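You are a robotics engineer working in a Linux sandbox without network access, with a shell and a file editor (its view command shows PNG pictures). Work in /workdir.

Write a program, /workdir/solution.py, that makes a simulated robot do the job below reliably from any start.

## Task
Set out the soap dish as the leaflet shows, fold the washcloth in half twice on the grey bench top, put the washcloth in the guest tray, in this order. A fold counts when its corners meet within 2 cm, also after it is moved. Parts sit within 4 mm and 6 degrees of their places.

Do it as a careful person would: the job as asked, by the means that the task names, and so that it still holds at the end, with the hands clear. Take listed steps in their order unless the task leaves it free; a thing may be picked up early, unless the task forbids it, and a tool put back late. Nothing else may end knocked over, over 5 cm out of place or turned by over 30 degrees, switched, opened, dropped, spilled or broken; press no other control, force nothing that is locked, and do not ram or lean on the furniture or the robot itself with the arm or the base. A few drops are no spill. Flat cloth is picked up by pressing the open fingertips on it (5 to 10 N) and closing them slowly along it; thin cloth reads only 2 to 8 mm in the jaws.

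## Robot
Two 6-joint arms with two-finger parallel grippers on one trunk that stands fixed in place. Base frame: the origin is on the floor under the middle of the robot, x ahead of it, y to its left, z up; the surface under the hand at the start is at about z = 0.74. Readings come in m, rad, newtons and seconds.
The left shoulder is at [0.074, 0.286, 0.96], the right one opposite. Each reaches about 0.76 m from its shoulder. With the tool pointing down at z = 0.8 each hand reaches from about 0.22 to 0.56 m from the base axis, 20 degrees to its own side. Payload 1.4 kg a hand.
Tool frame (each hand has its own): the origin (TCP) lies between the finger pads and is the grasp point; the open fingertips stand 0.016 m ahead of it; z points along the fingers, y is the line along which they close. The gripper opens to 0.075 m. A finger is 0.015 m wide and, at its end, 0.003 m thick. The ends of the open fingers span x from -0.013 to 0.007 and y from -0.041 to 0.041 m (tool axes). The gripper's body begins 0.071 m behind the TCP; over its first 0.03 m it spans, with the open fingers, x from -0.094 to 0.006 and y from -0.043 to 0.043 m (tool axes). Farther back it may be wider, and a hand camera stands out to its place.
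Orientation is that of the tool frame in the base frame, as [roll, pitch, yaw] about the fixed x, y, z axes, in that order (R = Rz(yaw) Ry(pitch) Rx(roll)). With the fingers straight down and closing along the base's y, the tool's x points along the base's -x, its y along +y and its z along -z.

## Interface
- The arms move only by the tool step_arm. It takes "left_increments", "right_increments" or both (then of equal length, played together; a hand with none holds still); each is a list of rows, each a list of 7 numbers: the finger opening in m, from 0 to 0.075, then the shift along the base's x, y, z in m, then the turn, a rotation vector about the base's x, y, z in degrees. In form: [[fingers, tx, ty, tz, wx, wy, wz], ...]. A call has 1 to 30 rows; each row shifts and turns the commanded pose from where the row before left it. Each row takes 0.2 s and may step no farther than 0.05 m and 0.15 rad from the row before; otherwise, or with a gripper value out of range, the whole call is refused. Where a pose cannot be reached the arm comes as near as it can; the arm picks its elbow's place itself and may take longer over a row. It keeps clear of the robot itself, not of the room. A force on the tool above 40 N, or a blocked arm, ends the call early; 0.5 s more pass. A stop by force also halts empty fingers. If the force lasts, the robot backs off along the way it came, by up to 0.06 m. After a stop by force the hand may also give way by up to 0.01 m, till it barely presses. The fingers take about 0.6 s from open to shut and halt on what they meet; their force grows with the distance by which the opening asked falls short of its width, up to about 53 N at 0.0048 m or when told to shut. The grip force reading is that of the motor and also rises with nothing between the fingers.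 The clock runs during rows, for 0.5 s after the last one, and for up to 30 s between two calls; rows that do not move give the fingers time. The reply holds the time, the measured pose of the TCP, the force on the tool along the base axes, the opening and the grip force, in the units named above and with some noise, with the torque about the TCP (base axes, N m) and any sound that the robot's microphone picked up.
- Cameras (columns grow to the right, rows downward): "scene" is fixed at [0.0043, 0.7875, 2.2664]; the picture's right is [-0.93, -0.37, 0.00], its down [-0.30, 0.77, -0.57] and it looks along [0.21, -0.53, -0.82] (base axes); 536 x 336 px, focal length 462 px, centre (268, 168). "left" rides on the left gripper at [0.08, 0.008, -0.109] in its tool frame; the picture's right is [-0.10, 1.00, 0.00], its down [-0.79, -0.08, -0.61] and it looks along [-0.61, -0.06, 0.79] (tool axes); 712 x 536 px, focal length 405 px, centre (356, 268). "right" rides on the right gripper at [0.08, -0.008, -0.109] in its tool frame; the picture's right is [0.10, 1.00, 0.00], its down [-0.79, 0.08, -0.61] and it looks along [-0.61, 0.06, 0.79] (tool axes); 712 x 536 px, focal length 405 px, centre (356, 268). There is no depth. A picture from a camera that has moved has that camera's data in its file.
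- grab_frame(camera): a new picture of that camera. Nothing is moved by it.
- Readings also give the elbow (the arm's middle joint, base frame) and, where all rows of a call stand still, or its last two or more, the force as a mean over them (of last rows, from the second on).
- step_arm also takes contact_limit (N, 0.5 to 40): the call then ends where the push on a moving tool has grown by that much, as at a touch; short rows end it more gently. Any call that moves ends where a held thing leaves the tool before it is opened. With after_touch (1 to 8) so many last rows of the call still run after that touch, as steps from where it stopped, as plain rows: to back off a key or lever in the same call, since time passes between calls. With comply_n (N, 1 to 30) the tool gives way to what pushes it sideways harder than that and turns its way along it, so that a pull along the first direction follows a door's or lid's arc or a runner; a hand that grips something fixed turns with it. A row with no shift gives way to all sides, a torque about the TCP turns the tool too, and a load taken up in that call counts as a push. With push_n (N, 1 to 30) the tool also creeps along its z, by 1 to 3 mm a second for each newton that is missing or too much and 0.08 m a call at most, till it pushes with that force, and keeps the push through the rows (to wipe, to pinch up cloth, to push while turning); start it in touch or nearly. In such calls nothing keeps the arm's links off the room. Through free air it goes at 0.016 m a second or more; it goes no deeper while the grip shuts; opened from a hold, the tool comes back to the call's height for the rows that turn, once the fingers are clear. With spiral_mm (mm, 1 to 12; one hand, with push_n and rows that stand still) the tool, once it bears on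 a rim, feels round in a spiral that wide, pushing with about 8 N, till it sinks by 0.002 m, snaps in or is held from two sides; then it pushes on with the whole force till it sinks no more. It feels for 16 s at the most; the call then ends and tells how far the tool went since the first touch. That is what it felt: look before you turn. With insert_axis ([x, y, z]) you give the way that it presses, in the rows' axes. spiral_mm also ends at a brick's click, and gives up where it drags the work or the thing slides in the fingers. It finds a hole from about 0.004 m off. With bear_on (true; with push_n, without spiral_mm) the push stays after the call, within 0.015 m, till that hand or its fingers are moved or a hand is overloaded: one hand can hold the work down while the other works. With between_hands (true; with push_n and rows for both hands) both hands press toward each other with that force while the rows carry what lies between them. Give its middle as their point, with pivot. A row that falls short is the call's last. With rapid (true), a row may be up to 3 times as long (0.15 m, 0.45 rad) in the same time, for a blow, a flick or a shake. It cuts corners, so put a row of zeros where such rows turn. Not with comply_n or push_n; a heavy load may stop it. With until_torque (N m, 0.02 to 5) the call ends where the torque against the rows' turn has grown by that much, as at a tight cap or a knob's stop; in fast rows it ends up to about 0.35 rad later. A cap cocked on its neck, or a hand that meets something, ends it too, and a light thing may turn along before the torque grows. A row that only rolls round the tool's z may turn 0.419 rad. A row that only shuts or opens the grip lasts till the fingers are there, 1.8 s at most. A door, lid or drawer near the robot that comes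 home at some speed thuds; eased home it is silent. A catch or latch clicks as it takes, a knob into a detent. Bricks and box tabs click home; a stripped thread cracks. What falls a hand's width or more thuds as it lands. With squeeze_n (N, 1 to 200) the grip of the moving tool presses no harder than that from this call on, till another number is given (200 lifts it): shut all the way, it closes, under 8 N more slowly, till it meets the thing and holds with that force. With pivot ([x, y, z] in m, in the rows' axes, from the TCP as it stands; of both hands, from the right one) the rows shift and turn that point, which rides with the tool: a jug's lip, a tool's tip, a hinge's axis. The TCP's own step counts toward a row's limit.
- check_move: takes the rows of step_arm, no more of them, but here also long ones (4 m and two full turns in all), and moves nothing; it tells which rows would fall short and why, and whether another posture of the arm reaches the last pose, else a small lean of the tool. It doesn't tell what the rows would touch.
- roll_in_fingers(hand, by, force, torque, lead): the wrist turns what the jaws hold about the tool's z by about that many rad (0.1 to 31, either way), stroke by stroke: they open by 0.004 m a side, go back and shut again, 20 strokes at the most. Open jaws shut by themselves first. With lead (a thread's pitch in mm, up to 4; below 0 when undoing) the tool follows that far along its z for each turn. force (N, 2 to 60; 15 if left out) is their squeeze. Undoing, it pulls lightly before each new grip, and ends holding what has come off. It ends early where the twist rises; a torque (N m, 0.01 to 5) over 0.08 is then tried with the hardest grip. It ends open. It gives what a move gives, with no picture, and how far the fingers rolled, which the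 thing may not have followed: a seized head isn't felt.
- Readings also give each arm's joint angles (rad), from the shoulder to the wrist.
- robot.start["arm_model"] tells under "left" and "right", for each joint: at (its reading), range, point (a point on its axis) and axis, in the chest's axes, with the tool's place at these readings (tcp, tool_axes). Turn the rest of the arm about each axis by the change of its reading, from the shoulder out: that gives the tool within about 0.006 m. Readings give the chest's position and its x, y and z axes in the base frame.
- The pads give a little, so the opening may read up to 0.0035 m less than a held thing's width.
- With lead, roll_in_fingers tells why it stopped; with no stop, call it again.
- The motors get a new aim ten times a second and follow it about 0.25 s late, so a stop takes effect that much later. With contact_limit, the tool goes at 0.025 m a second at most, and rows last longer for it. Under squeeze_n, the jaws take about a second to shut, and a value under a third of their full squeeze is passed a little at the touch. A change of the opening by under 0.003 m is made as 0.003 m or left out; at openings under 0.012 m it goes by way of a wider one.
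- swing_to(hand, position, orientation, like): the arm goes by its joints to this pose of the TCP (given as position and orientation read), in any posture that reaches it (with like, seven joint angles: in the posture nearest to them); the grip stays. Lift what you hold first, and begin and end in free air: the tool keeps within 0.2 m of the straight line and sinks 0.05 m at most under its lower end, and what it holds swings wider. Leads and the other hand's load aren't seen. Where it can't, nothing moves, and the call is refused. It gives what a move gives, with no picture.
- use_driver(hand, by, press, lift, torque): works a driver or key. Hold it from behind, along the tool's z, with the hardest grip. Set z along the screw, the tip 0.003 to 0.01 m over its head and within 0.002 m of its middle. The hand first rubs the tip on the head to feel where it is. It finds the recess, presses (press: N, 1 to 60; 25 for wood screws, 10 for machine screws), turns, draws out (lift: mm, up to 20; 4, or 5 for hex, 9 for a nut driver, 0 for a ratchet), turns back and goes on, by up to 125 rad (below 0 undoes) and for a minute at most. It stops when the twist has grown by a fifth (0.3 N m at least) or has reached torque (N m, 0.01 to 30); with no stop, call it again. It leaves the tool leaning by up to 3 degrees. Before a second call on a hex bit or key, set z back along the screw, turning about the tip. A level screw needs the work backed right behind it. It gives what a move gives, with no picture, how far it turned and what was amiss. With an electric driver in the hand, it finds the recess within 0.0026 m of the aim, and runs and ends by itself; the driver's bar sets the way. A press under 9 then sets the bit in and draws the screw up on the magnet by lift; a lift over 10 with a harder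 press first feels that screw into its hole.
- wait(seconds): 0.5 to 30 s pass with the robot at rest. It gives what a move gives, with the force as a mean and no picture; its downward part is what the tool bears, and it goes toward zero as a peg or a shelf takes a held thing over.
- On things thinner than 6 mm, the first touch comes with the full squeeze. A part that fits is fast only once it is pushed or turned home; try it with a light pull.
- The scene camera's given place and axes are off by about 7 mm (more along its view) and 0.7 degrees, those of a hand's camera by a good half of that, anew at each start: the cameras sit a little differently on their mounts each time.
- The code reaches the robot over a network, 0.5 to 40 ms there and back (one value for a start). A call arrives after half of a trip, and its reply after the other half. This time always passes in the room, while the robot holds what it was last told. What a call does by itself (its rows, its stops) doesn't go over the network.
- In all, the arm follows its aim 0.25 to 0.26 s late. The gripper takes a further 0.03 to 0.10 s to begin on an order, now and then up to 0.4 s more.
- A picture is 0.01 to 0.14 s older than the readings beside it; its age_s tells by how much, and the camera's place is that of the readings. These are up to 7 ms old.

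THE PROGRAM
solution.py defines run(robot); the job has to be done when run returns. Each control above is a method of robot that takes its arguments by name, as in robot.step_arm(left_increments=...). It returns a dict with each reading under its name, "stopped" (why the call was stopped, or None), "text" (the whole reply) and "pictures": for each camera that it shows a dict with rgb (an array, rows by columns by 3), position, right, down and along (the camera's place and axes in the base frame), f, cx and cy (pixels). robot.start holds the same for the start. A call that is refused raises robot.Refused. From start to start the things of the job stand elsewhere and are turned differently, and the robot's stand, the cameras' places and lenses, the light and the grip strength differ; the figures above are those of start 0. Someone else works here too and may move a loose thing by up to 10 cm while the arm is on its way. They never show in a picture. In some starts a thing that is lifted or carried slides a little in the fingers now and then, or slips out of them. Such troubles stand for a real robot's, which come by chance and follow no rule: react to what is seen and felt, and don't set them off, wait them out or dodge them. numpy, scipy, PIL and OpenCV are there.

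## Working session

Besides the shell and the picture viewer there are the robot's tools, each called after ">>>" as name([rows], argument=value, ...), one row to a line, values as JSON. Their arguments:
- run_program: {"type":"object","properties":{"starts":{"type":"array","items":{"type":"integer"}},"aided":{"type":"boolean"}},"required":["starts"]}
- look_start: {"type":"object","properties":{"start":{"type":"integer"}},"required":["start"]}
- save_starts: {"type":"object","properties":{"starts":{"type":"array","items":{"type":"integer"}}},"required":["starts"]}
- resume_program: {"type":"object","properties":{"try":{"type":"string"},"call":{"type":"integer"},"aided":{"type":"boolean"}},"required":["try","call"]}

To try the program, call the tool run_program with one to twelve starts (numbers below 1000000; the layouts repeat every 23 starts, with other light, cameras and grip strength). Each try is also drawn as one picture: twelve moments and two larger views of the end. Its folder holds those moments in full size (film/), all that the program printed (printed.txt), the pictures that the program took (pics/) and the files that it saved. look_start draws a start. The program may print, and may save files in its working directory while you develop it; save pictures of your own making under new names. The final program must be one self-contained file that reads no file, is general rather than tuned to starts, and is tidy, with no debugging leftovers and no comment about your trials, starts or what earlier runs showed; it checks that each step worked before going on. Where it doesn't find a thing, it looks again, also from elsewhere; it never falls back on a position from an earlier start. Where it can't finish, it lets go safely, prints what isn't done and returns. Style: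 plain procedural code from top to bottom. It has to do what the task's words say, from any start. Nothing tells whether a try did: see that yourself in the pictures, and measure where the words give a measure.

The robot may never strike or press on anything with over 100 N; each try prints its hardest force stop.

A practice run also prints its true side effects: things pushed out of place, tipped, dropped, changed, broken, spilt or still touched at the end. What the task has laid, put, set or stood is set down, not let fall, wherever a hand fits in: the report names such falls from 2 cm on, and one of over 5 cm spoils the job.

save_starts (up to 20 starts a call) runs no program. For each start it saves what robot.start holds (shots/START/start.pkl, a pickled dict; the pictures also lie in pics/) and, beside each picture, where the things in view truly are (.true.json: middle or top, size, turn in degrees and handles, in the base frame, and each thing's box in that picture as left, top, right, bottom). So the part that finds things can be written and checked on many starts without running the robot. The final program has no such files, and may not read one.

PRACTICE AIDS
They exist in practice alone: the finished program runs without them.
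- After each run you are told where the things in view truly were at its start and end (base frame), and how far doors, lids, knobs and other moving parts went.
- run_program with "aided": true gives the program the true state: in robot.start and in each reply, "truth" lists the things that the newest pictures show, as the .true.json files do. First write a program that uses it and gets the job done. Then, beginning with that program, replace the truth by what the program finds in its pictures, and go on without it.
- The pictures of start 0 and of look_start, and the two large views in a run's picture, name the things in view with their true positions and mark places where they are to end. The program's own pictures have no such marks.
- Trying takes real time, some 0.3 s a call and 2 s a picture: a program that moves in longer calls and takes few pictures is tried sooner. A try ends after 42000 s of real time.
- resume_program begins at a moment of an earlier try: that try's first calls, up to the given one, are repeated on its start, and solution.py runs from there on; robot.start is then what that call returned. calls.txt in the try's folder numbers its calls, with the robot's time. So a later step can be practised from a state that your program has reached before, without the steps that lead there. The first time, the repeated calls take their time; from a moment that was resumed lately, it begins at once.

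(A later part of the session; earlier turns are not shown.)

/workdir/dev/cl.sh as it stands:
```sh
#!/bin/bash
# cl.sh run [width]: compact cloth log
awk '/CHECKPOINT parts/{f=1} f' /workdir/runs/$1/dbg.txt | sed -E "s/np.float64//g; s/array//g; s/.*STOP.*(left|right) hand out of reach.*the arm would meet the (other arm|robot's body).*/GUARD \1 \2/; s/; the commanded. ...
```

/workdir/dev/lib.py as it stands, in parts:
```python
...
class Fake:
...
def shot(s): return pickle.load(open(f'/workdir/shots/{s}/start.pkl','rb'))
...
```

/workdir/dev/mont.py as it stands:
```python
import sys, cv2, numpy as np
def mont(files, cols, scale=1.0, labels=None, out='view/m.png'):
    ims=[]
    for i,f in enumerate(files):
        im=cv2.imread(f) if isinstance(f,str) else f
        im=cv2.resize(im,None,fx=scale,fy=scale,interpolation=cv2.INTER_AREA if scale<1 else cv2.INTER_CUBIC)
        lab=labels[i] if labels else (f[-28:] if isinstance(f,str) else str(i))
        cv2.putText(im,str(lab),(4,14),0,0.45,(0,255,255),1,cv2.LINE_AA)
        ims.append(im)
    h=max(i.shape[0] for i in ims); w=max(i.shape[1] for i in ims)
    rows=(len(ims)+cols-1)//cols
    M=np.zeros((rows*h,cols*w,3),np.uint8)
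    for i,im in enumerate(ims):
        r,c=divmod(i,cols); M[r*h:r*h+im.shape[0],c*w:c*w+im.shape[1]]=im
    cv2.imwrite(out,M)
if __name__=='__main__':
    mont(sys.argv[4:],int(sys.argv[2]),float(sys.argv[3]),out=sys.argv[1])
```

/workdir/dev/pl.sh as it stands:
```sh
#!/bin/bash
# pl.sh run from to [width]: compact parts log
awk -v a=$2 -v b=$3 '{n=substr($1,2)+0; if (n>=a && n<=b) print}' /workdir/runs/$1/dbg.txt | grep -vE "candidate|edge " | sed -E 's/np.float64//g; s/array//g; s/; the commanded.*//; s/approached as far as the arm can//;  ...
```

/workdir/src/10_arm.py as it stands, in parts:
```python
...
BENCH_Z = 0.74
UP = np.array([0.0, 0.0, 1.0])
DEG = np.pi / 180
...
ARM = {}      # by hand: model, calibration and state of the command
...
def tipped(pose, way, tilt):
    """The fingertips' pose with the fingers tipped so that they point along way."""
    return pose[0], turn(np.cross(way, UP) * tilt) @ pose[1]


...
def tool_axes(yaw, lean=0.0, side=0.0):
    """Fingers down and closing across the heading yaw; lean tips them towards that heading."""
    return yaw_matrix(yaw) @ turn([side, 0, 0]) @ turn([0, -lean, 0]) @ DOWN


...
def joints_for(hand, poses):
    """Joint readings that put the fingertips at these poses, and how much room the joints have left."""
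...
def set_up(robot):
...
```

View /workdir/view/m.png

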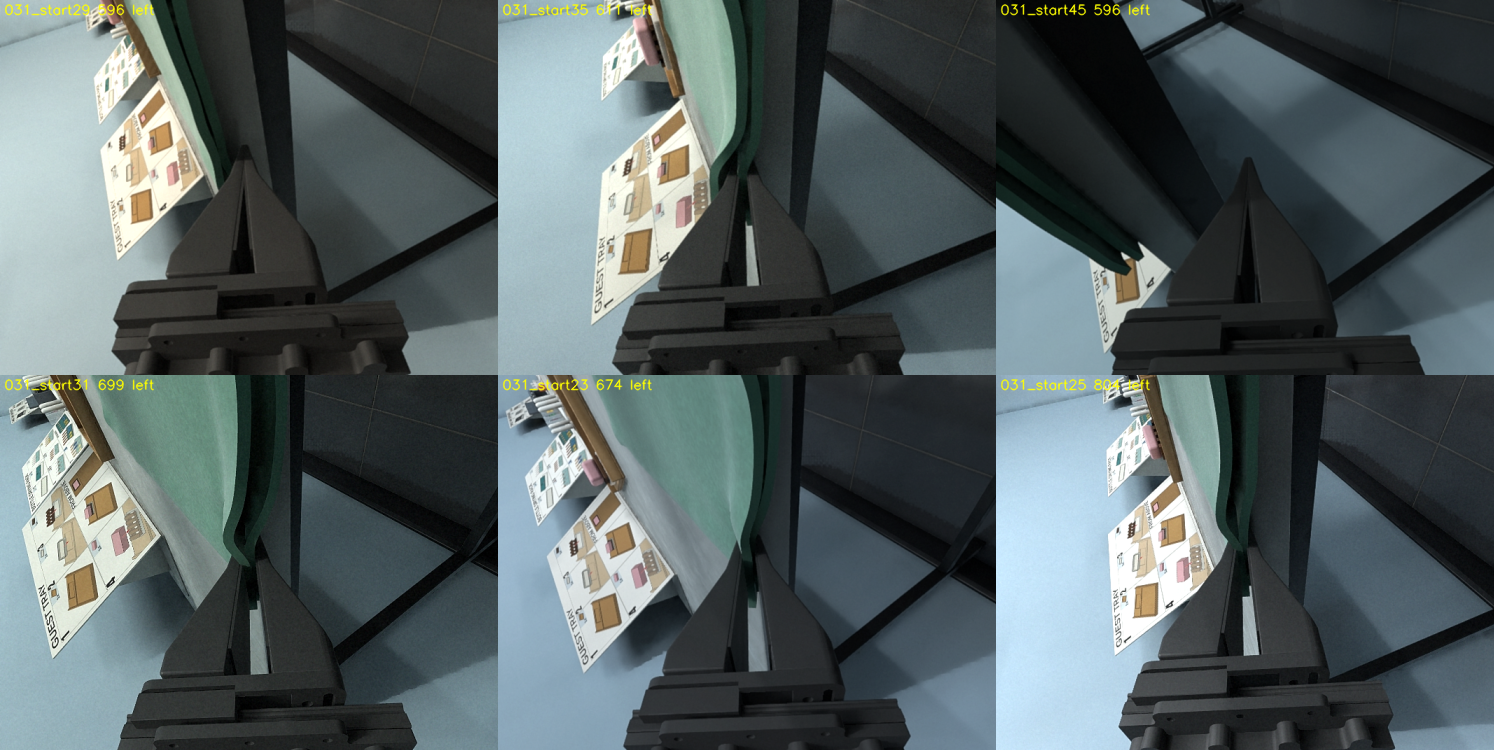

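```bash
cd /workdir/dev; cat lib.py | head -70; cat t_tow.py | head -30
```

```text
import glob,pickle,sys,json,os
for _f in sorted(glob.glob('/workdir/src/*.py')): exec(compile(open(_f).read(),_f,'exec'))
np.set_printoptions(precision=4,suppress=True,linewidth=200)
from mont import mont
class Fake:
    def __init__(s,st): s.start=st
def shot(s): return pickle.load(open(f'/workdir/shots/{s}/start.pkl','rb'))
NAMES={'tray':'guest tray','dish':'soap dish','rest':'slatted soap rest','soap':'soap bar'}
def truth_poses(things):
    o={}
    for n,m in NAMES.items():
        for t in things:
            if t['name']==m and 'centre' in t: o[n]=flat_pose(*t['centre'][:2],t['foot_top_z'][0],t['yaw']*DEG)
    return o
def layout(s):
    T=json.load(open(f'/workdir/shots/{s%23}/pics/000_scene.true.json'))['things'];return truth_poses(T),T
def overlay(view,items,im=None,zoom=1):
    im=cv2.resize(view['rgb'][...,::-1],None,fx=zoom,fy=zoom,interpolation=cv2.INTER_CUBIC) if im is None else im
    for name,pose,col in items:
        P,_,_=visible_edges(view,name,pose,{})
        for u in (project(view,P)+0.5)*zoom-0.5: cv2.circle(im,(int(round(u[0])),int(round(u[1]))),0 if zoom<2 else 1,col,-1)
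    return im
def dbg(*a): print(*[(f'{x:.4f}' if isinstance(x,(float,np.floating)) else x) for x in a])
def checkpoint(n): pass
def ps(p): return f'({p[0][0]:.4f} {p[0][1]:.4f} {p[0][2]:.4f} | {yaw_of(p[1])/DEG:.1f})'
def load_run(run,fresh=True):
    d=f'/workdir/runs/{run}'
    arm,vs=pickle.load(open(d+'/views.pkl','rb'))
    ARM.clear();ARM.update(arm);THINGS.clear();MARKS.clear();SIGHTS.clear()
    files=[f for f in sorted(glob.glob(d+'/pics/*.png'),key=lambda f:int(os.path.basename(f).split('_')[0])) if not os.path.basename(f).startswith('000')]
    out=[]
    for v,f in zip(vs,files):
        assert f.endswith(v['camera']+'.png'),(f,v['camera'])
        rgb=cv2.imread(f)[...,::-1].copy()
        w=dict(v,rgb=rgb,file=f,log=np.log(cv2.GaussianBlur(rgb.astype(np.float32),(0,0),0.8)+6))
        w['true']=truth_poses(list(v['truth'].values()))
        if v['camera'] in HANDS:
            h=v['camera']; ARM[h]['error']=v['error'][h]; ARM[h]['camera']=v['mount'][h]; refresh(w)
        else: w['blind']=np.zeros(rgb.shape[:2],bool)
        out.append(w)
    return out
def use(v):
    for h in HANDS: ARM[h]['error']=v['error'][h]; ARM[h]['camera']=v['mount'][h]; ARM[h]['q']=v['qs'][h]; ARM[h]['width']=v['widths'][h]
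    BENCH.update(v.get('bench',{}))
def true_lie(n): return ''
exec(open('/workdir/dev/lib.py').read())
def dbg(*a): pass
def cloth_log(*a): return ''
def pinch_log(*a): return ''
TRY.update(opening1=0.05, tilt=70, over=0.006, slack=1.0, take=(45, 0.023, 0.075), tow=0.07)
ims=[]
L=range(23); TRY.update(fly=int(sys.argv[1]),end=30)
for s in L:
    set_up(Fake(shot(s))); P,T=layout(s); THINGS.update(P)
    b=[t for t in T if 'bench' in t['name']][0]; c=b.get('centre') or b['top']
    BENCH.update(front=c[0]-0.34,left=c[1]+0.75)
    got={}
    def slide(hand,grip,frame,goal,th): got['goal']=goal; got['room']=joints_for('left',[grip,compose(goal,compose(inverse(frame),grip))])[1].round(2)
    def close_view(h,b): return True
    def box_in(v,b,l): return b
    box={'pose':flat_pose(fold_place(SIDE/2)[0]+0.052,BENCH['left']-0.19,BENCH_Z,0),'size':np.array([.145,.14])}
    box=turn_to_tray(box); g=box['pose']
    box['corners']=g[0]+np.array([[-1,-1,0],[1,-1,0],[1,1,0],[-1,1,0]])*0.07@g[1].T
    def travel(*a): pass
    def still_look(h): pass
    def look(h): pass
    def pinch(poses,*a): got['pose']=poses['right']; return True
    take_folded(box)
    hand_pose=lambda h: got['pose']
    stops=[]
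    def glide(st,*a,**k): stops.extend(x['right'] for x in st)
    def release(*a): pass
    def holds_cloth(h): return True
    tow_into_tray()
    im=np.full((400,330,3),235,np.uint8)
```

```bash
cd /workdir/dev; cat > t_g2.py <<'E'
exec(open('/workdir/dev/lib.py').read())
set_up(Fake(shot(0)))
print(ARM['left']['range'].round(2).tolist())
for left in (0.25,0.30,0.35,0.40):
  for x in (0.40,0.435):
    out=[]
    for lean in (10,0):
      for tilt in (45,55,60,65,70):
        grip=tipped((np.array([x,left+0.005,BENCH_Z+0.005]),tool_axes(0,lean*DEG)),-Y,tilt*DEG)
        q,room=joints_for('left',[grip,(grip[0]+0.05*Y+0.01*UP,grip[1])]); out.append(f"{tilt}:{room.min():.2f}")
      out.append('|')
    print(left,x,*out,q[0].round(2))
E
python3 t_g2.py
```

```text
[[-2.57, 3.0], [-1.5, 2.03], [0.55, 3.03], [-1.51, 1.51], [0.06, 3.09], [-2.04, 2.04]]
0.25 0.4 45:0.71 55:0.55 60:0.47 65:0.40 70:0.31 | 45:0.55 55:0.38 60:0.27 65:0.14 70:-0.02 | [-0.32  1.26  1.32  1.27  0.47 -0.77]
0.25 0.435 45:0.71 55:0.55 60:0.47 65:0.39 70:0.25 | 45:0.46 55:0.28 60:0.16 65:0.02 70:-0.16 | [-0.29  1.37  1.07  1.37  0.45 -0.72]
0.3 0.4 45:0.66 55:0.46 60:0.33 65:0.19 70:0.03 | 45:0.38 55:0.17 60:0.05 65:-0.10 70:-0.27 | [-0.43  1.37  1.1   1.51  0.55 -0.93]
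0.3 0.435 45:0.60 55:0.40 60:0.27 65:0.12 70:-0.07 | 45:0.28 55:0.05 60:-0.10 65:-0.30 70:-0.55 | [-0.4   1.52  0.77  1.51  0.52 -0.89]
0.35 0.4 45:0.46 55:0.22 60:0.08 65:-0.08 70:-0.27 | 45:0.19 55:-0.05 60:-0.21 65:-0.43 70:-0.63 | [-0.53  1.53  0.78  1.51  0.63 -1.05]
0.35 0.435 45:0.39 55:0.14 60:-0.02 65:-0.23 70:-0.51 | 45:0.07 55:-0.31 60:-0.45 65:-0.53 70:-0.62 | [-0.5   1.78  0.55  1.51  0.6  -1.01]
0.4 0.4 45:0.25 55:-0.04 60:-0.23 65:-0.52 70:-0.61 | 45:-0.03 55:-0.46 60:-0.53 65:-0.60 70:-0.68 | [-0.63  1.79  0.55  1.51  0.7  -1.13]
0.4 0.435 45:0.15 55:-0.26 60:-0.40 65:-0.49 70:-0.59 | 45:-0.31 55:-0.44 60:-0.51 65:-0.59 70:-0.67 | [-0.58  1.77  0.55  1.51  0.67 -1.09]
```

```bash
cd /workdir; for s in 23 25 31 38; do echo == $s; dev/cl.sh 031_start$s 260 | awk '/CLOTH down/{f=1} /CHECKPOINT stowed/{f=0} f' | grep -vE "WALL|turned $|gripped $|down $|over r|pressed|pinched $|CHECKP" | sed -E 's/ d0[123] .*open/ open/; s/ t [0-9.]+$//' | cut -c1-200| head -24; done
```

```text
== 23
[679] CLOTH down [[420, 43, 39], [422, 31, 10], [414, 28, 3], [413, 48, 37]] open 0.260 top 0.039 w [0.005, 0.0]
[691] CLOTH look 2 [[419, 27, 16], [421, 30, 9], [413, 27, 3], [414, 38, 22]] open 0.260 top 0.038 w [0.0, 0.0]
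[691] BOX 2 (0.370 0.105 0.740 | -6.8) size [141. 137.] stray 5 gaps [5. 2. 7. 7.] corners [[293, 47], [431, 28], [450, 167], [308, 180]] 0.259 
[696] box near (0.369 0.105 0.740 | -7.5) size [142. 137.] stray 5 gaps [3. 1. 7. 5.] corners [[291, 47], [428, 29], [451, 166], [307, 182]]
[702] slide room 0.845
[705] CLOTH turned [[492, 86, 16], [490, 86, 9], [491, 77, 3], [480, 84, 22]] open 0.260 top 0.036 w [0.07, 0.0]
[710] fits tray right [(0.83, 383), (0.8, 383), (0.03, 506)]
[713] fits tray right [(0.75, 375), (0.74, 375), (0.03, 488)]
[717] box near (0.414 0.047 0.740 | 69.6) size [147. 139.] stray 5 gaps [3. 0. 5. 6.] corners [[455, -48], [503, 91], [373, 144], [327, 4]]
[721] carry at (0.399 -0.000 0.772 | 159.6) 
[726] closed r: along 3.3 across 0.7 z -1.2 tilt 0.81 yaw 0.2 w 7.8 | 
[727] CLOTH pinched [[492, 86, 16], [490, 86, 9], [491, 78, 3], [480, 84, 22]] open 0.250 top 0.047 w [0.07, 0.007]
[731] CLOTH wall [[451, -177, 52], [456, -188, 45], [454, -191, 17], [433, -175, 63]] open 0.110 top 0.187 w [0.07, 0.006]
[732] at wall 
[734] CLOTH in [[499, -230, 20], [504, -228, 15], [483, -220, 9], [486, -240, 26]] open 0.260 top 0.064 w [0.07, 0.006]
[735] in r: along 7.0 across -0.6 z 7.1 tilt -15.65 yaw -0.2 w 6.8 | 
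[743] fits tray right [(0.55, 287), (0.67, 295), (0.02, 374)]
[744] CLOTH tray [[499, -231, 20], [504, -229, 15], [482, -221, 9], [489, -247, 26]] open 0.280 top 0.039 w [0.07, 0.0]
[744] BOX tray (0.482 -0.323 0.740 | 32.7) size [142. 146.] stray 10 gaps [1. 10. 11. 10.] corners [[467, -412], [583, -353], [504, -224], [374, -304]] well [0.469 -0.320 0.745 ] -0.005 
== 25
[809] CLOTH down [[450, 29, 7], [438, 30, 3], [431, 45, 43], [437, 45, 41]] open 0.260 top 0.052 w [0.004, 0.0]
[829] CLOTH look 2 [[444, 22, 6], [432, 24, 3], [433, 35, 23], [435, 24, 17]] open 0.270 top 0.042 w [0.0, 0.0]
[829] BOX 2 (0.392 0.097 0.740 | -10.1) size [140. 140.] stray 5 gaps [5. 1. 6. 3.] corners [[310, 37], [445, 20], [479, 155], [337, 176]] 0.263 
[834] box near (0.393 0.096 0.740 | -9.3) size [143. 140.] stray 6 gaps [8. 2. 7. 2.] corners [[308, 32], [448, 25], [481, 154], [337, 175]]
[840] slide room 0.646
[843] CLOTH turned [[537, 94, 6], [532, 82, 3], [521, 89, 22], [533, 86, 16]] open 0.260 top 0.033 w [0.069, 0.0]
[847] fits tray right [(0.8, 372), (0.81, 372), (0.24, 488)]
[850] fits tray right [(0.64, 343), (0.64, 343), (0.43, 350)]
[854] box near (0.458 0.054 0.740 | 70.7) size [148. 137.] stray 9 gaps [10. 1. 9. 3.] corners [[505, -46], [536, 98], [417, 155], [375, 11]]
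[857] carry at (0.445 -0.002 0.761 | 160.7) 
[863] closed r: along -0.9 across 2.0 z -5.3 tilt -0.70 yaw -0.2 w 8.4 | 
[864] CLOTH pinched [[537, 92, 6], [532, 80, 3], [520, 84, 22], [533, 85, 16]] open 0.260 top 0.036 w [0.069, 0.008]
[867] SUMMARY dish True 197 rest True 279 soap True 352 d[-1,1,0]0/0 r[-2,-2,0]0/0 s[-2,0,0]0/0 | s s s s s s s F267 H11 Q17 time up
== 31
[704] CLOTH down [[422, 32, 41], [436, 38, 10], [430, 38, 3], [418, 32, 44]] open 0.240 top 0.044 w [0.004, 0.0]
[724] CLOTH look 2 [[422, 11, 13], [434, 33, 10], [428, 33, 3], [420, 18, 24]] open 0.250 top 0.036 w [0.0, 0.0]
[724] BOX 2 (0.373 0.102 0.740 | -7.2) size [138. 136.] stray 6 gaps [2. 4. 2. 9.] corners [[309, 52], [430, 19], [453, 161], [303, 180]] 0.251 
[729] box near (0.371 0.098 0.740 | -7.1) size [142. 146.] stray 3 gaps [2. 4. 3. 12.] corners [[301, 38], [429, 14], [455, 162], [302, 181]]
[735] slide room 0.847
[738] CLOTH turned [[504, 54, 12], [485, 69, 10], [484, 63, 3], [496, 54, 23]] open 0.260 top 0.033 w [0.069, 0.0]
[742] fits tray right [(0.75, 392), (0.75, 392), (0.34, 495)]
[745] fits tray right [(0.84, 350), (0.82, 350), (0.64, 315)]
[749] box near (0.416 0.029 0.740 | 68.3) size [142. 144.] stray 8 gaps [10. 6. 0. 1.] corners [[453, -66], [511, 68], [370, 124], [330, -9]]
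[753] carry at (0.400 -0.015 0.772 | 158.3) 
[759] closed r: along 3.7 across 6.0 z -2.3 tilt 0.15 yaw -0.9 w 4.3 | 
[760] CLOTH pinched [[505, 57, 12], [486, 72, 10], [485, 66, 3], [497, 57, 23]] open 0.250 top 0.039 w [0.069, 0.004]
[764] CLOTH wall [[479, -171, 35], [406, -84, 10], [407, -93, 3], [482, -159, 65]] open 0.140 top 0.181 w [0.069, 0.004]
[765] at wall 
[767] CLOTH in [[482, -220, 21], [406, -157, 46], [402, -157, 37], [478, -229, 29]] open 0.310 top 0.048 w [0.069, 0.004]
[768] in r: along 7.3 across 2.6 z 5.3 tilt 2.01 yaw 0.8 w 4.3 | 
[776] fits tray right [(0.72, 226), (0.1, 175), (0.73, 226)]
[777] CLOTH tray [[483, -220, 21], [406, -158, 48], [402, -158, 38], [478, -229, 29]] open 0.320 top 0.048 w [0.069, 0.0]
[777] BOX tray (0.435 -0.255 0.740 | -39.7) size [182. 148.] stray 31 gaps [6. 18. 40. 21.] corners [[339, -261], [456, -377], [536, -270], [412, -115]] well [0.440 -0.282 0.745 ] 0.049 
[784] slide room 0.727
[792] fits tray right [(0.7, 221), (0.04, 156), (0.29, 143)]
[793] CLOTH tray [[500, -251, 20], [423, -190, 38], [416, -190, 29], [497, -261, 29]] open 0.320 top 0.043 w [0.069, 0.0]
[793] BOX tray (0.453 -0.287 0.740 | -35.9) size [173. 147.] stray 29 gaps [10. 20. 29. 21.] corners [[358, -300], [479, -405], [553, -289], [423, -156]] well [0.440 -0.282 0.745 ] 0.010 
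[799] slide room 0.930
== 38
[891] CLOTH down [[423, -13, 46], [425, -32, 11], [418, -30, 3], [415, -10, 45]] open 0.260 top 0.046 w [0.005, 0.0]
[903] CLOTH look 2 [[416, -41, 16], [417, -39, 10], [410, -37, 3], [413, -30, 25]] open 0.260 top 0.035 w [0.0, 0.0]
[903] BOX 2 (0.374 0.046 0.740 | -15.3) size [144. 139.] stray 6 gaps [1. 1. 9. 5.] corners [[286, -3], [422, -37], [466, 95], [322, 130]] 0.268 
[908] box near (0.373 0.046 0.740 | -15.2) size [145. 140.] stray 6 gaps [1. 0. 8. 6.] corners [[285, -1], [423, -40], [464, 97], [321, 131]]
[912] SUMMARY dish True 128 rest False 211 soap False 489 d[-2,-1,0]0/0 r[404,-449,-9]74/0 s[-1,-3,-22]-2/0 | s s s s F267 H6 s F263 H8 Q11 time up
```

```bash
cd /workdir; cat src/40_parts.py
```

```text
# ------------------------------------------------------------------ choosing how to take a part

LEANS = np.arange(-20, 36, 5) * DEG
SIDES = (0, -3, 3, -6, 6)   # sideways tilts that a grip may have, in degrees
GRIP_HEIGHT = {"dish": 0.008, "rest": 0.011, "soap": 0.009}   # of the fingertips above a part's foot
SEAT = {"dish": TRAY_FLOOR, "rest": TRAY_FLOOR + 0.004, "soap": TRAY_FLOOR + 0.026}   # its foot in the tray
RIM = {"dish": DECK, "rest": TRAY_FLOOR + 0.0185, "soap": TRAY_FLOOR + 0.026}          # what it has to clear


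def grip_on(name, lean, flip=0.0, side=0.0, height=0.0):
    """The fingertips' pose in a part's own frame."""
    return (max(height, GRIP_HEIGHT[name]) + 0.007 * abs(np.sin(lean))) * UP, tool_axes(flip, lean, side)


def grip_costs(hand, name, poses, sides=(0,)):
    """For each pose of a part and each lean: the cost of the best grip in reach, and its flip and side tilt."""
    choices = np.array([(flip, side * DEG) for flip in (0, np.pi) for side in sides])
    grips = [grip_on(name, lean, *choice) for lean in LEANS for choice in choices]
    tips = [compose(pose, grip) for pose in poses for grip in grips]
    room = np.minimum(joints_for(hand, tips)[1], joints_for(hand, [raised(tip, 0.035) for tip in tips])[1])
    room = room.reshape(len(poses), len(LEANS), len(choices))
    costs = (abs(choices[:, 1]) / (2 * DEG) + ((LEANS[:, None] - 5 * DEG) / (22 * DEG)) ** 2
             + np.where(room > 0.015, 0.1 / (abs(room) + 0.05), np.inf))
    return costs.min(2), choices[costs.argmin(2)]


def clearance(without):
    """For each cell of the grid, how far it is to the bench's edges and to all things but this one."""
    free = ~BENCH["taken"] & (bench_margin(GRID) > -0.015)
    for name in THINGS.keys() - {without}:
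        free &= beside(name) > 0
    return ndimage.distance_transform_edt(free) * CELL


def seat_of(name, tray):
    return compose(tray, flat_pose(0, POCKET_Y, SEAT[name], 0))


def at_seat(name):
    return np.linalg.norm(THINGS[name][0] - seat_of(name, THINGS["tray"])[0]) < 0.02


def plan_carry(name):
    """The hand and lean for a part, and the free spot to take it to first if it can't go to the tray at once."""
    take = {hand: grip_costs(hand, name, [THINGS[name]], SIDES)[0][0] for hand in HANDS}
    put = grip_costs("right", name, [seat_of(name, THINGS["tray"])], SIDES + (-9, 9))[0][0]
    plans = [((take["right"] + put).min(), "right", LEANS[(take["right"] + put).argmin()], None)]
    free = clearance(name)[::10, ::10]
    cells = GRID[::10, ::10]
    near = (free > 0.055) & (cells[..., 0] < 0.58) & (cells[..., 1] > THINGS["tray"][0][1])
    near &= np.linalg.norm(cells - ARM["right"]["point"][0][:2], axis=2) < 0.62
    spots = [flat_pose(*cell, BENCH_Z, yaw) for cell in cells[near] for yaw in np.arange(0, np.pi, 15 * DEG)]
    if spots and plans[0][0] > 5 and not at_seat(name):
        there = {hand: grip_costs(hand, name, spots)[0] for hand in HANDS}
        onwards = (there["right"] + put).min(1) + np.repeat(0.1 / np.minimum(free[near], 0.08), 12)
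        for hand in HANDS:
            costs = take[hand] + there[hand] + onwards[:, None]
            spot, lean = np.unravel_index(costs.argmin(), costs.shape)
            plans.append((costs.min() + 2, hand, LEANS[lean], spots[spot]))
    cost, *plan = min(plans, key=lambda plan: plan[0])
    dbg("plan", name, [(round(float(p[0]), 1), p[1], round(p[2] / DEG), p[3] and ps(p[3])) for p in plans])
    return plan if np.isfinite(cost) else None


# ------------------------------------------------------------------ moving a part

def holds(hand, name):
    return abs(ARM[hand]["width"] - SHAPES[name]["size"][1] + 0.001) < 0.006


def take_part(hand, name, lean):
    """Grips a part and lifts it a little. Gives its pose in the hand, or None."""
    pose, again = THINGS[name], at_seat(name)
    flip, side = grip_costs(hand, name, [pose], SIDES + (-9, 9))[1][0, abs(LEANS - lean).argmin()]
    height = RIM[name] + 0.003 + BENCH_Z - pose[0][2] if again else 0.0
    grip = grip_on(name, lean, flip, side, height)
    park(OTHER[hand])
    ARM[hand]["grip"] = OPEN if again else min(OPEN, SHAPES[name]["size"][1] + 0.02)
    travel(hand, raised(compose(pose, grip), 0.045), 0.85)
    for above in (0.022, 0.0):
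        found = measure(still_look(hand), name, pose, 0.02)
        if found and apart(found["pose"], pose) < 0.025:
            pose = levelled(found["pose"], found["pose"][0][2])
        elif not again:
            return back_off(hand)
        dbg("take", name, ps(pose), "hand", ps(hand_pose(hand)))
        move({hand: raised(compose(pose, grip), above)}, 0.008, 0.0015)
    MARKS.pop(name, None)
    dbg("grip at", (hand_pose(hand)[0] - compose(pose, grip)[0]) * 1000, miss(hand, compose(pose, grip)))
    set_grip(hand, 0.0, 8, squeeze_n=25)
    dbg("width", ARM[hand]["width"])
    if not holds(hand, name):
        return let_go(hand)
    held = compose(inverse(hand_pose(hand)), pose)
    move({hand: raised(hand_pose(hand), 0.03)}, 0.01)
    upright = inverse(grip_on(name, lean, flip))
    return part_in_hand(still_look(hand), name, (held[0] * [1, 0, 1], upright[1])) or let_go(hand)


def part_in_hand(view, name, held, thorough=True):
    """Measures anew how a part lies in the hand; None if it is gone."""
    if not holds(view["camera"], name):
        return None
    part, spread = compose(view["hand"], held), np.r_[0.005, 0.003, 0.003, 1.5 * DEG, 5 * DEG, 2 * DEG]
    slips = ((0, 0), (-0.01, 0), (0.01, 0), (0, -0.2), (0, 0.2))
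    for count, share in ((1, 0.6), (5, 0.42))[thorough:]:
        starts = [compose(part, (shift * X, turn(pitch * Y))) for shift, pitch in slips[:count]]
        found = best_fit(view, name, starts, spread, 0.005, {}, share, 15)
        if found:
            dbg("held", name, compose(inverse(part), found["pose"])[0] * 1000, turn_of(part[1].T @ found["pose"][1]) / DEG)
            return compose(inverse(view["hand"]), found["pose"])
    return held


def let_go(hand):
    set_grip(hand, OPEN, 4)
    back_off(hand)


def hand_for(hand, goal, held):
    """The fingertips' pose that puts the held part at the goal, tipped sideways if it is out of reach otherwise."""
    for side in (0, -2, 2, -4, 4, -6, 6, -9, 9):
        tipped = goal[0] + 0.029 * abs(side) * DEG * UP, goal[1] @ turn(side * DEG * X)
        pose = compose(tipped, inverse(held))
        if in_reach(hand, [pose, raised(pose, 0.02)], 0.005):
            return pose
    return None


def carry(hand, held, goal, height):
    """Takes the held part to this height over the goal, turned the way that is in reach. Gives that goal."""
    def ease(end):
        pose = compose(end, inverse(held))
        facing = abs(wrap(yaw_of(pose[1]) + np.pi - bearing(hand, end[0]))) < 2.1
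        return joints_for(hand, [pose])[1][0] + (hand_for(hand, end, held) is not None) + facing

    goal = max(goal, compose(goal, flat_pose(0, 0, 0, np.pi)), key=ease)
    travel(hand, raised(hand_for(hand, goal, held) or compose(goal, inverse(held)), height), 0.84)
    return goal


def set_on_bench(hand, name, held, spot):
    """Sets the held part down at a spot, or beside it if something has come to lie there."""
    for _ in range(4):
        spot = carry(hand, held, spot, 0.025)
        held = part_in_hand(still_look(hand), name, held)
        if not held:
            break
        THINGS[name] = spot
        move({hand: raised(compose(spot, inverse(held)), -0.005)}, 0.005, touching=True)
        dbg("set on bench", compose(hand_pose(hand), held)[0][2] - BENCH_Z)
        if compose(hand_pose(hand), held)[0][2] < BENCH_Z + 0.008:
            break
        BENCH["taken"] |= np.linalg.norm(GRID - spot[0][:2], axis=2) < 0.04
        cells = GRID[clearance(name) > 0.055]
        spot = np.r_[min(cells, key=lambda cell: np.linalg.norm(cell - spot[0][:2] + [0.02, 0])), BENCH_Z], spot[1]
    let_go(hand)
    return bool(held)


def draw_pose(hand, name, outwards, behind):
    """The pose of the shut fingertips behind a part or on it, and their tilt; None if that is out of reach."""
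    (position, axes), size = THINGS[name], SHAPES[name]["size"]
    if behind:
        spot = position + (size[1] / 2 + 0.022) * outwards + 0.012 * UP
    else:
        spot = position - 0.2 * size[0] * axes[:, 0] * (axes[:, 0] @ outwards)
        spot[2] += 0.007 if name == "dish" else size[2] + 0.003
    yaw = bearing(hand, spot)
    for tilt in np.arange(24 if behind else 15, 47, 2) * DEG:
        pose = tipped((spot, tool_axes(yaw + wrap(yaw_of(axes) - yaw, np.pi))), heading(yaw), tilt)
        if in_reach(hand, [pose, raised(pose, 0.02)], 0.15 if tilt < 40 * DEG else 0.0):
            return pose, tilt
    return None


def plan_draw(name):
    """How to slide a part into reach: the hand, its pose, the shift, and whether it hooks behind the part.
    A pressed fingertip draws a part along its length only, since sideways it would tip it over."""
    (position, axes), free, plans = THINGS[name], clearance(name), []
    lengths = np.array([0.04, 0.06, 0.08, 0.1])
    for angle in np.arange(0, 360, 15):
        outwards, behind = axes @ heading(angle * DEG), name != "dish" and angle % 180 == 90
        if outwards[0] < 0.2 or not (behind or name == "dish" or abs(wrap(angle, 180)) <= 30):
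            continue
        ends = [(position - length * outwards, axes) for length in lengths]
        room = np.minimum.accumulate([free[tuple(((end[0][:2] - GRID[0, 0]) // CELL).astype(int))] for end in ends])
        costs = np.min([grip_costs(hand, name, ends)[0].min(1) for hand in HANDS] + [np.full(4, 12.0)], axis=0)
        costs += lengths / 0.04 + np.maximum(0.05 - room, 0) / 0.005 + 2 * abs(np.sin(angle * DEG))
        for hand in HANDS:
            start = draw_pose(hand, name, outwards, behind)
            if start and outwards @ heading(bearing(hand, position)) > 0.3:
                plans.append((costs.min() + (start[1] / (25 * DEG)) ** 2, hand, start[0],
                              -(lengths[costs.argmin()] + 0.01) * outwards, behind))
    dbg("draws", [(round(float(p[0]), 1), p[1], p[3][:2].round(3).tolist(), p[4]) for p in sorted(plans, key=lambda p: p[0])[:3]])
    return min(plans, key=lambda plan: plan[0])[1:] if plans else None


def draw_nearer(name):
    """Slides a part that is out of reach towards the robot with the shut fingertips."""
    plan, (position, axes) = plan_draw(name), THINGS[name]
    if not plan:
        return
    hand, pose, shift, behind = plan
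    park(OTHER[hand])
    ARM[hand]["grip"] = OPEN
    travel(hand, (pose[0] - (0.075 if behind else 0.045) * pose[1][:, 2] + 0.02 * UP, pose[1]), 0.85)
    found = measure(still_look(hand), name, THINGS[name], 0.02)
    if not found:
        return back_off(hand)
    pose = pose[0] + found["pose"][0] - position, pose[1]
    set_grip(hand, 0.0, 4, squeeze_n=25)
    move({hand: raised(pose, 0.022 if behind else 0.008)}, 0.01, 0.003)
    move({hand: pose}, 0.005, touching=True)
    if not behind:
        press([hand], 4)
    dbg("draw", name, hand, shift, ps(hand_pose(hand)), pose[0], pose[1][:, 2])
    end = (pose if behind else hand_pose(hand))[0] + shift
    move({hand: (end, pose[1])}, 0.005, touching=True, push=0 if behind else 4)
    dbg("drawn", ps(hand_pose(hand)))
    if behind:
        move({hand: raised((end - 0.008 * unit(shift), pose[1]), 0.02)}, 0.008)
    move({hand: (hand_pose(hand)[0] - 0.02 * pose[1][:, 2] + 0.04 * UP, pose[1])}, 0.01)
    set_grip(hand, OPEN, 3)
    MARKS.pop(name, None)
    THINGS[name] = position + shift - 0.01 * unit(shift), axes


# ------------------------------------------------------------------ seating a part

LEVEL = np.eye(3)


def around(name, tray, part=None):
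    """The tray and the parts that come before this one, in their places; also this one, if its pose is given."""
    things = {"tray": tray} | {other: seat_of(other, tray) for other in PARTS[:PARTS.index(name)]}
    return things | {name: part} if part else things


def without(things, name):
    return {other: pose for other, pose in things.items() if other != name}


def tray_in_view(view, things, anew):
    """The tray's pose as a close picture shows it; with anew it is searched for, as it may have been moved."""
    tray, spread = things["tray"], np.r_[0.003, 0.003, 0.002, 0.5 * DEG, 0.5 * DEG, 0.7 * DEG] * (2 if anew else 0.5)
    starts = [tray]
    if anew:
        starts += [turned_like(pose, tray) for pose in candidates([view], "tray", 1, tray[0], 0.12)]
        starts += [compose(tray, (shift, LEVEL)) for shift in (0.012 * Y, -0.012 * Y, 0.008 * X, -0.008 * X)]
    found = best_fit(view, "tray", starts, spread, 0.007 if anew else 0.0025, without(things, "tray"), 0.5, 40)
    dbg("tray in view", found and (compose(inverse(tray), found["pose"])[0] * 1000, turn_of(tray[1].T @ found["pose"][1]) / DEG))
    return found and found["pose"]


def tray_by_dish(view, things, anew):
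    """The tray's pose as the dish in its pocket shows it."""
    spread = np.r_[0.003, 0.003, 0.002, 0.5 * DEG, 0.5 * DEG, 0.7 * DEG] * (1.5 if anew else 0.5)
    found = best_fit(view, "dish", [things["dish"]], spread, 0.005 if anew else 0.003, without(things, "dish"), 0.55, 22)
    dbg("dish in view", found and (compose(inverse(things["dish"]), found["pose"])[0] * 1000, turn_of(things["dish"][1].T @ found["pose"][1]) / DEG))
    return found and compose(found["pose"], inverse(flat_pose(0, POCKET_Y, SEAT["dish"], 0)))


def look_at_seat(hand, name, job, anew=False):
    """Measures the held part and its seat in one picture and notes them in job; False if one of them is gone."""
    view = still_look(hand)
    job["held"] = part_in_hand(view, name, job["held"], anew)
    if not job["held"]:
        return False
    part, seen = compose(view["hand"], job["held"]), None
    if anew or name == "dish":
        seen = tray_in_view(view, around(name, job["tray"], part), anew)
    if name != "dish":
        seen = tray_by_dish(view, around(name, seen or job["tray"], part), anew) or seen
    job["tray"] = seen or job["tray"]
    seat = seat_of(name, job["tray"])
    if name == "soap":
        seat = compose(seat, (ASKEW["rest"][:3] * [0.6, 0.6, 0], yaw_matrix(0.6 * ASKEW["rest"][5])))
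    job.update(part=part, seat=turned_like(seat, part))
    job["lies"] = compose(inverse(job["seat"]), part)
    dbg("lies", name, job["lies"][0] * 1000, turn_of(job["lies"][1]) / DEG, true_lie(name))
    return bool(seen) or not anew


def hand_over_seat(hand, job, lie):
    """The fingertips' pose that gives the held part this pose in its seat's frame."""
    goal = compose(job["seat"], lie)
    return hand_for(hand, goal, job["held"]) or compose(goal, inverse(job["held"]))


def hover(hand, name, job, lie):
    move({hand: hand_over_seat(hand, job, lie)}, 0.008, 0.0015)
    return look_at_seat(hand, name, job)


def line_up(hand, name, job, lie, within):
    """Nudges the held part, at its present height, till the pictures show it over this place."""
    for _ in range(4):
        shift = job["seat"][1] @ (lie[0] - job["lies"][0]) * [1, 1, 0]
        yaw = wrap(yaw_of(lie[1]) - yaw_of(job["lies"][1]))
        astray = np.linalg.norm([*shift, 0.04 * yaw])
        if astray < within:
            break
        if astray > 0.006:
            move({hand: (hand_pose(hand)[0] + shift, yaw_matrix(yaw) @ hand_pose(hand)[1])}, 0.008, 0.0015)
        else:
            nudge(hand, job["part"][0], shift, yaw)
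        if not look_at_seat(hand, name, job):
            return False
    return True


def sink(hand, name, job, heights):
    """Lowers the held part straight down, by way of these heights over its seat, and looks where it has got to."""
    start, height = hand_pose(hand), job["lies"][0][2]
    for lower in heights:
        settle(hand, raised(start, lower - height), 0.0011)
    return look_at_seat(hand, name, job)


def lower_dish(hand, job):
    """Dips a corner of the dish into the pocket and slides it against both walls. Let go, it then drops in."""
    half = SHAPES["dish"]["size"] / 2

    def dipped(corner, height, gap=0.0045):
        axes, low = turn([-8 * DEG * corner[1], 5 * DEG * corner[0], 0]), corner * half
        return low - axes @ low - gap * corner + height * UP, axes

    def ease(corner):
        poses = [compose(compose(job["seat"], dipped(corner, 0.005, gap)), inverse(job["held"])) for gap in (0.0045, -0.006)]
        return min(*joints_for(hand, poses)[1], 0.1) - max(np.arccos(-poses[0][1][2, 2]) - 25 * DEG, 0) / 4

    def depth():
        return compose(job["lies"], (corner * half, LEVEL))[0][2]

    corner = max((x * X + y * Y for x in (1, -1) for y in (1, -1)), key=ease)
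    over, inside = dipped(corner, 0.012), dipped(corner, 0.0022)
    dbg("corner", corner, ease(corner), over[0] * 1000)
    for _ in range(3):
        if not (hover(hand, "dish", job, over) and line_up(hand, "dish", job, over, 0.0015)
                and sink(hand, "dish", job, [inside[0][2]])):
            return
        if depth() < 0.0048:
            break
    for beyond in (0.003, 0.007, 0.012):
        short = (corner * -job["lies"][0])[:2]
        dbg("low corner", depth() * 1000, short * 1000)
        if short.max() < 0.0002 or depth() > 0.0065:
            break
        way = corner * np.r_[np.maximum(short, 0) + np.where(short > 0.0002, beyond, 0.002), 0]
        nudge(hand, job["part"][0], job["seat"][1] @ way * [1, 1, 0] + (0.0025 - depth()) * UP)
        if not look_at_seat(hand, "dish", job, True):
            break


def lower_rest(hand, job):
    """Lowers the rest till it is well inside the dish, with the fingertips still above the rim."""
    depth, aim = RIM["rest"] - SEAT["rest"], 0.0
    for _ in range(4):
        over = aim * X + (depth + 0.003) * UP, LEVEL
        if not (hover(hand, "rest", job, over) and line_up(hand, "rest", job, over, 0.001)):
            return
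        before = job["held"]
        if not sink(hand, "rest", job, [depth, 0.0065]):
            return
        risen = (before[1].T @ job["held"][1])[2, 0]   # its front end, if the rim has tipped it in the fingers
        if abs(risen) > 0.07:
            aim -= 0.002 * np.sign(risen)
        elif job["lies"][0][2] < depth - 0.004:
            line_up(hand, "rest", job, (0 * X, LEVEL), 0.0013)
            return


def lower_soap(hand, job):
    over = 0.005 * UP, LEVEL
    if hover(hand, "soap", job, over) and line_up(hand, "soap", job, over, 0.0015) and sink(hand, "soap", job, [0.0015]):
        line_up(hand, "soap", job, over, 0.0011)


def set_in_tray(hand, name, held):
    """Takes the held part to its seat, lines it up in pictures that show both, lowers it and lets go."""
    job, depth = {"held": held}, RIM[name] - SEAT[name]
    for last in (False, True):
        job["tray"] = THINGS["tray"]
        carry(hand, job["held"], seat_of(name, job["tray"]), depth + 0.035)
        if look_at_seat(hand, name, job, True) or not job["held"] or last:
            break
        back_off(hand)
        find_tray_with(OTHER[hand])
    if job["held"] and hover(hand, name, job, ((depth + 0.016) * UP, LEVEL)):
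        {"dish": lower_dish, "rest": lower_rest, "soap": lower_soap}[name](hand, job)
    let_go(hand)
    if job["held"]:
        THINGS[name] = job["seat"]
        note_tray(job["tray"])
    return bool(job["held"])


def note_tray(pose):
    """The tray slides easily; once it has, it is a new landmark."""
    if apart(pose, THINGS["tray"], 0.1) > 0.005:
        MARKS.pop("tray", None)
        THINGS["tray"] = levelled(pose, BENCH_Z)


def find_tray_with(hand):
    """Looks for the tray near its last place, with the hand that holds nothing."""
    guess = THINGS["tray"]
    for distance in (0.42, 0.36):
        found = measure(go_look(hand, guess[0], distance, lean=-20 * DEG, floor=0.88), "tray", guess, 0.14)
        if found:
            guess = found["pose"]
    note_tray(guess)
    park(hand)


def fits_at_seat(view, name):
    """Fits a part as if it sat in its seat, on the rim, and with each end or side on the rim.
    For each of these: the share of its edges that fit, and its shift and turn from the seat."""
    tray = tray_in_view(view, around(name, THINGS["tray"], seat_of(name, THINGS["tray"])), True)
    if not tray:
        return None
    note_tray(tray)
    if name != "dish":
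        tray = tray_by_dish(view, around(name, tray, seat_of(name, tray)), True) or tray
    seat, rise, size = seat_of(name, tray), RIM[name] - SEAT[name], SHAPES[name]["size"]
    lies = [(0 * UP, LEVEL), (rise * UP, LEVEL)]
    lies += [(0.004 * way + rise / 2 * UP, turn(np.cross(way, UP) * rise / abs(way @ size))) for way in (X, -X, Y, -Y)]
    spread = np.r_[0.003, 0.003, 0.002, 1.5 * DEG, 1.5 * DEG, 3 * DEG]
    fits = [fit(view, name, compose(seat, lie), spread, 0.005, around(name, tray)) for lie in lies]
    if not all(fits):
        return None
    lies = [compose(inverse(seat), found["pose"]) for found in fits]
    return np.array([np.r_[found["share"], lie[0], turn_of(lie[1])] for found, lie in zip(fits, lies)])


def is_seated(name, slack):
    """Looks from two sides whether a part sits in its place, and notes where it is; None if it doesn't show there."""
    tables = []
    for swing, lean in np.array([(15, -20), (-30, 10), (50, -5)]) * DEG:
        view = go_look("right", seat_of(name, THINGS["tray"])[0], 0.2, swing, lean, above=10 * DEG, floor=0.83)
        table = fits_at_seat(view, name) if view else None
        tables += [] if table is None else [table]
        if len(tables) == 2:
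            break
    if not tables:
        return None
    table = np.mean(tables, axis=0)
    best = table[np.argmax(table[:, 0] + 0.03 * (np.arange(len(table)) == 0))]
    dbg("seated", name, len(tables), table[:, 0].round(2), best[1:4] * 1000, best[4:] / DEG, true_lie(name))
    if best[0] < {"dish": 0.5, "rest": 0.3, "soap": 0.42}[name]:
        return None
    ASKEW[name] = best[1:]
    THINGS[name] = compose(seat_of(name, THINGS["tray"]), (best[1:4], turn(best[4:])))
    astray = best[1:3] + {"dish": 0, "rest": 0.5 * ASKEW["dish"][:2], "soap": -0.5 * ASKEW["rest"][:2]}[name]
    within = {"dish": 0.0032, "rest": 0.003, "soap": 0.0024}[name]
    return bool(max(np.linalg.norm(astray) / within, best[3] / 0.0035, np.linalg.norm(best[4:6]) / (3.2 * DEG),
                    abs(best[6]) / (4 * DEG)) < slack)


def bring_to_tray(name):
    """Takes a part from where it is to its seat, by way of a nearer spot if need be."""
    for _ in range(7):
        plan = plan_carry(name)
        if plan:
            hand, lean, spot = plan
            held = take_part(hand, name, lean)
            if held and spot and set_on_bench(hand, name, held, spot):
                continue
            if held and not spot and set_in_tray(hand, name, held):
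                return True
        else:
            draw_nearer(name)
        if not find(name):
            break
    return False


def set_out(name):
    """Sets a part in its place, and sets it anew while the pictures show it askew."""
    for slack in (1.0, 1.0, 1.0, 1.1, 1.2, 1.3, 1.5):
        if not bring_to_tray(name):
            break
        seated = is_seated(name, slack)
        if seated:
            return True
        if seated is None and not find(name):
            break
    return False
```

```bash
cd /workdir; dev/pl.sh 031_start24 150 300 150 | grep -vE "tray in view|dish in view|fits " | head -70
```

```text
[150] seated dish 2 [0.8 0.8 0.6 0.5 0.5 0.5] [-0.0 -0.0 0.0] [-0.2 -0.5 0.2] TRUE [-1. -1. 0.] yaw 1.0 tilt 0
[151] CHECKPOINT dish call 151 cpu 28.9849
[151] WALL 11 sim 273.9000
[151] plan rest [(inf, 'right', -20, None), (inf, 'left', -20, '(0.3 -0.2 0.7 | 0.0)'), (inf, 'right', -20, '(0.3 -0.2 0.7 | 0.0)')]
[151] draws [(5.3, 'left', [-0.065, -0.0], np.False_), (5.4, 'left', [-0.09, -0.0], np.False_), (5.6, 'left', [-0.089, 0.0], np.False_)]
[161] draw rest left [-0.0 -0.0 -0. ] (0.6 0.0 0.7 | -155.0) [0.6 0.0 0.7] [0.4 -0.2 -0.8]
[162] drawn (0.5 0.0 0.7 | -153.9)
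[170] plan rest [(4.9, 'right', 35, None)]
[174] take rest (0.5 0.0 0.7 | 21.0) hand (0.5 0.0 0.8 | -159.3)
[177] take rest (0.5 0.0 0.7 | 21.1) hand (0.5 0.0 0.7 | -159.0)
[178] grip at [-0.4 -0.7 -0.5] 0.0012
[179] width 0.0468
[182] held rest [-6.5 -0.4 3.0] [0.1 0.6 -0.2]
[186] lies rest [-3.0 -1.6 47.0] [-0.6 0.9 -0.0] TRUE [-2. 0. 34.] yaw 1.0 tilt 5
[190] lies rest [-0.1 -1.1 29.7] [-0.2 0.0 -0.1] TRUE [-5. 0. 17.] yaw 1.0 tilt 4
[199] held rest [7.9 0.0 -1.6] [-0.8 -10.2 -0.3]
[199] lies rest [12.0 0.7 17.5] [-0.9 -11.7 -0.4] TRUE [-11. -2. 7.] yaw 1.0 tilt 5
[204] lies rest [1.8 -1.4 17.6] [-1.6 -11.9 -0.1] TRUE [0. 0. 6.] yaw 1.0 tilt 5
[207] held rest [1.3 -0.0 -0.1] [-0.0 -0.9 0.0]
[207] lies rest [3.3 -0.4 17.4] [-1.4 -12.8 -0.1] TRUE [0. -1. 6.] yaw 1.0 tilt 5
[210] lies rest [0.8 1.1 16.4] [-0.9 -12.1 -0.3] TRUE [3. -2. 6.] yaw 1.0 tilt 4
[213] lies rest [0.6 0.9 16.1] [-1.2 -11.9 -0.1] TRUE [3. -2. 6.] yaw 1.0 tilt 4
[222] lies rest [1.5 1.2 13.1] [-2.3 -13.3 -0.0 ] TRUE [2. -3. 1.] yaw 2.0 tilt 6
[229] held rest [-0.7 0.0 0.1] [-0.0 0.3 0.0]
[229] lies rest [-2.3 0.9 17.7] [0.3 0.6 -0.0] TRUE [4. -1. 5.] yaw 2.0 tilt 8
[232] held rest [2.6 -0.1 2.1] [0.0 -4.7 -0.0]
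[232] lies rest [1.8 0.2 20.0] [0.2 -4.5 0.2] TRUE [3. -1. 5.] yaw 2.0 tilt 8
[235] held rest [-1.3 0.0 1.5] [-0.0 -0.1 -0.2]
[235] lies rest [-1.3 -1.0 21.9] [0.1 -4.1 0.0] TRUE [4. 0. 5.] yaw 2.0 tilt 8
[238] held rest [-0.0 0.3 -0.2] [-0.4 0.1 0.6]
[238] lies rest [-1.2 1.8 21.9] [0.4 -4.0 0.2] TRUE [4. -2. 5.] yaw 2.0 tilt 8
[241] held rest [-0.3 -0.2 0.5] [0.3 -0.1 -0.6 ]
[241] lies rest [-1.7 -0.3 21.6] [0.5 -4.1 -0.3] TRUE [4. 0. 5.] yaw 2.0 tilt 8
[254] lies rest [0.2 1.5 13.7] [-1.2 -4.3 -0.3] TRUE [3. -3. 0.] yaw 1.0 tilt 10
[261] held rest [-0.1 -0.0 2.5] [-0.7 0.0 0.2 ]
[261] lies rest [-0.9 0.4 17.1] [0.6 -0.0 0.1] TRUE [2. -2. 0.] yaw 2.0 tilt 10
[264] held rest [-4.2 0.2 1.4] [-0.1 -0.6 -0.2]
[264] lies rest [-5.1 0.6 18.6] [0.3 -0.9 -0.2] TRUE [2. -1. 0.] yaw 2.0 tilt 10
[267] lies rest [-3.4 0.1 18.9] [0.1 -1.5 0.2] TRUE [0. -1. 1.] yaw 2.0 tilt 10
[270] held rest [6.4 -0.1 -0.1] [0.2 -3.2 0.5]
[270] lies rest [6.2 -0.0 18.9] [0.2 -5.6 0.5] TRUE [-3. 0. 2.] yaw 2.0 tilt 9
[277] held rest [-1.3 0.3 1.7] [-0.1 -0.5 0.5]
[277] lies rest [-0.6 1.2 21.1] [0.4 -5.7 0.4] TRUE [2. -1. 2.] yaw 1.0 tilt 9
[291] lies rest [1.1 -0.1 12.1] [-0.4 -6.1 0.5] TRUE [2. -3. 0.] yaw 1.0 tilt 10
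[300] lies rest [0.5 2.1 17.3] [0.9 -0.0 0.1] TRUE [1. -3. 0.] yaw 0.0 tilt 10
```

```bash
cd /workdir; dev/pl.sh 031_start38 128 212 170 | grep -vE "tray in view|dish in view" | head -50
```

```text
[128] fits tray right [(0.89, 337), (0.9, 337), (0.49, 363), (0.57, 362), (0.89, 338), (0.53, 359)]
[128] seated dish 2 [0.8 0.7 0.6 0.6 0.5 0.5] [-0.0 -0.2 -0.2 ] [-0.2 -0.3 -0.7 ] TRUE [-0.5 -0. 0. ] yaw 0.0 tilt 0
[129] CHECKPOINT dish call 129 cpu 27.2733
[129] WALL 9 sim 219.7000
[129] plan rest [(inf, 'right', -20, None), (inf, 'left', -20, '(0.2 -0.3 0.7 | 0.0)'), (inf, 'right', -20, '(0.2 -0.3 0.7 | 0.0)')]
[129] draws [(7.6, 'left', [-0.09, -0.0], np.False_), (7.9, 'left', [-0.107, 0.0], np.False_), (8.6, 'left', [-0.105, -0.0], np.False_)]
[133] fits rest left [(0.75, 79), (0.77, 79)]
[141] draw rest left [-0.0 -0.0 -0. ] (0.6 0.0 0.7 | -171.6) [0.6 0.0 0.7] [0.6 -0.2 -0.7]
[142] drawn (0.5 0.0 0.7 | -168.2)
[148] fits rest left [(0.0, 135)]
[172] fits rest left [(0.72, 81), (0.72, 81), (0.31, 81)]
[175] fits rest left [(0.67, 81), (0.68, 81), (0.29, 78)]
[175] plan rest [(inf, 'right', -20, None), (inf, 'left', -20, '(0.2 -0.3 0.7 | 0.0)'), (inf, 'right', -20, '(0.2 -0.3 0.7 | 0.0)')]
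[175] draws []
[178] fits rest left [(0.73, 81), (0.74, 81), (0.23, 81)]
[181] fits rest left [(0.73, 81), (0.77, 81), (0.32, 82)]
[181] plan rest [(inf, 'right', -20, None), (inf, 'left', -20, '(0.2 -0.3 0.7 | 0.0)'), (inf, 'right', -20, '(0.2 -0.3 0.7 | 0.0)')]
[181] draws []
[184] fits rest left [(0.77, 81), (0.75, 81), (0.24, 92)]
[187] fits rest left [(0.68, 81), (0.63, 81), (0.34, 82)]
[187] plan rest [(inf, 'right', -20, None), (inf, 'left', -20, '(0.2 -0.3 0.7 | 0.0)'), (inf, 'right', -20, '(0.2 -0.3 0.7 | 0.0)')]
[187] draws []
[190] fits rest left [(0.81, 81), (0.8, 81), (0.27, 92)]
[193] fits rest left [(0.73, 81), (0.65, 81), (0.3, 82)]
[193] plan rest [(inf, 'right', -20, None), (inf, 'left', -20, '(0.2 -0.3 0.7 | 0.0)'), (inf, 'right', -20, '(0.2 -0.3 0.7 | 0.0)')]
[193] draws []
[196] fits rest left [(0.78, 81), (0.75, 81), (0.26, 92)]
[199] fits rest left [(0.72, 81), (0.74, 81), (0.34, 82)]
[199] plan rest [(inf, 'right', -20, None), (inf, 'left', -20, '(0.2 -0.3 0.7 | 0.0)'), (inf, 'right', -20, '(0.2 -0.3 0.7 | 0.0)')]
[199] draws []
[202] fits rest left [(0.74, 81), (0.74, 81), (0.28, 86)]
[205] fits rest left [(0.71, 82), (0.74, 81), (0.34, 82)]
[205] plan rest [(inf, 'right', -20, None), (inf, 'left', -20, '(0.2 -0.3 0.7 | 0.0)'), (inf, 'right', -20, '(0.2 -0.3 0.7 | 0.0)')]
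[205] draws []
[208] fits rest left [(0.83, 81), (0.77, 81), (0.24, 92)]
[211] fits rest left [(0.79, 81), (0.64, 81), (0.34, 82)]
[212] CHECKPOINT rest call 212 cpu 38.8537
[212] WALL 16 sim 382.0000
[212] plan soap [(7.9, 'right', 35, None), (4.1, 'left', 5, '(0.3 0.1 0.7 | 150.0)'), (11.4, 'right', 35, '(0.3 -0.1 0.7 | 135.0)')]
```

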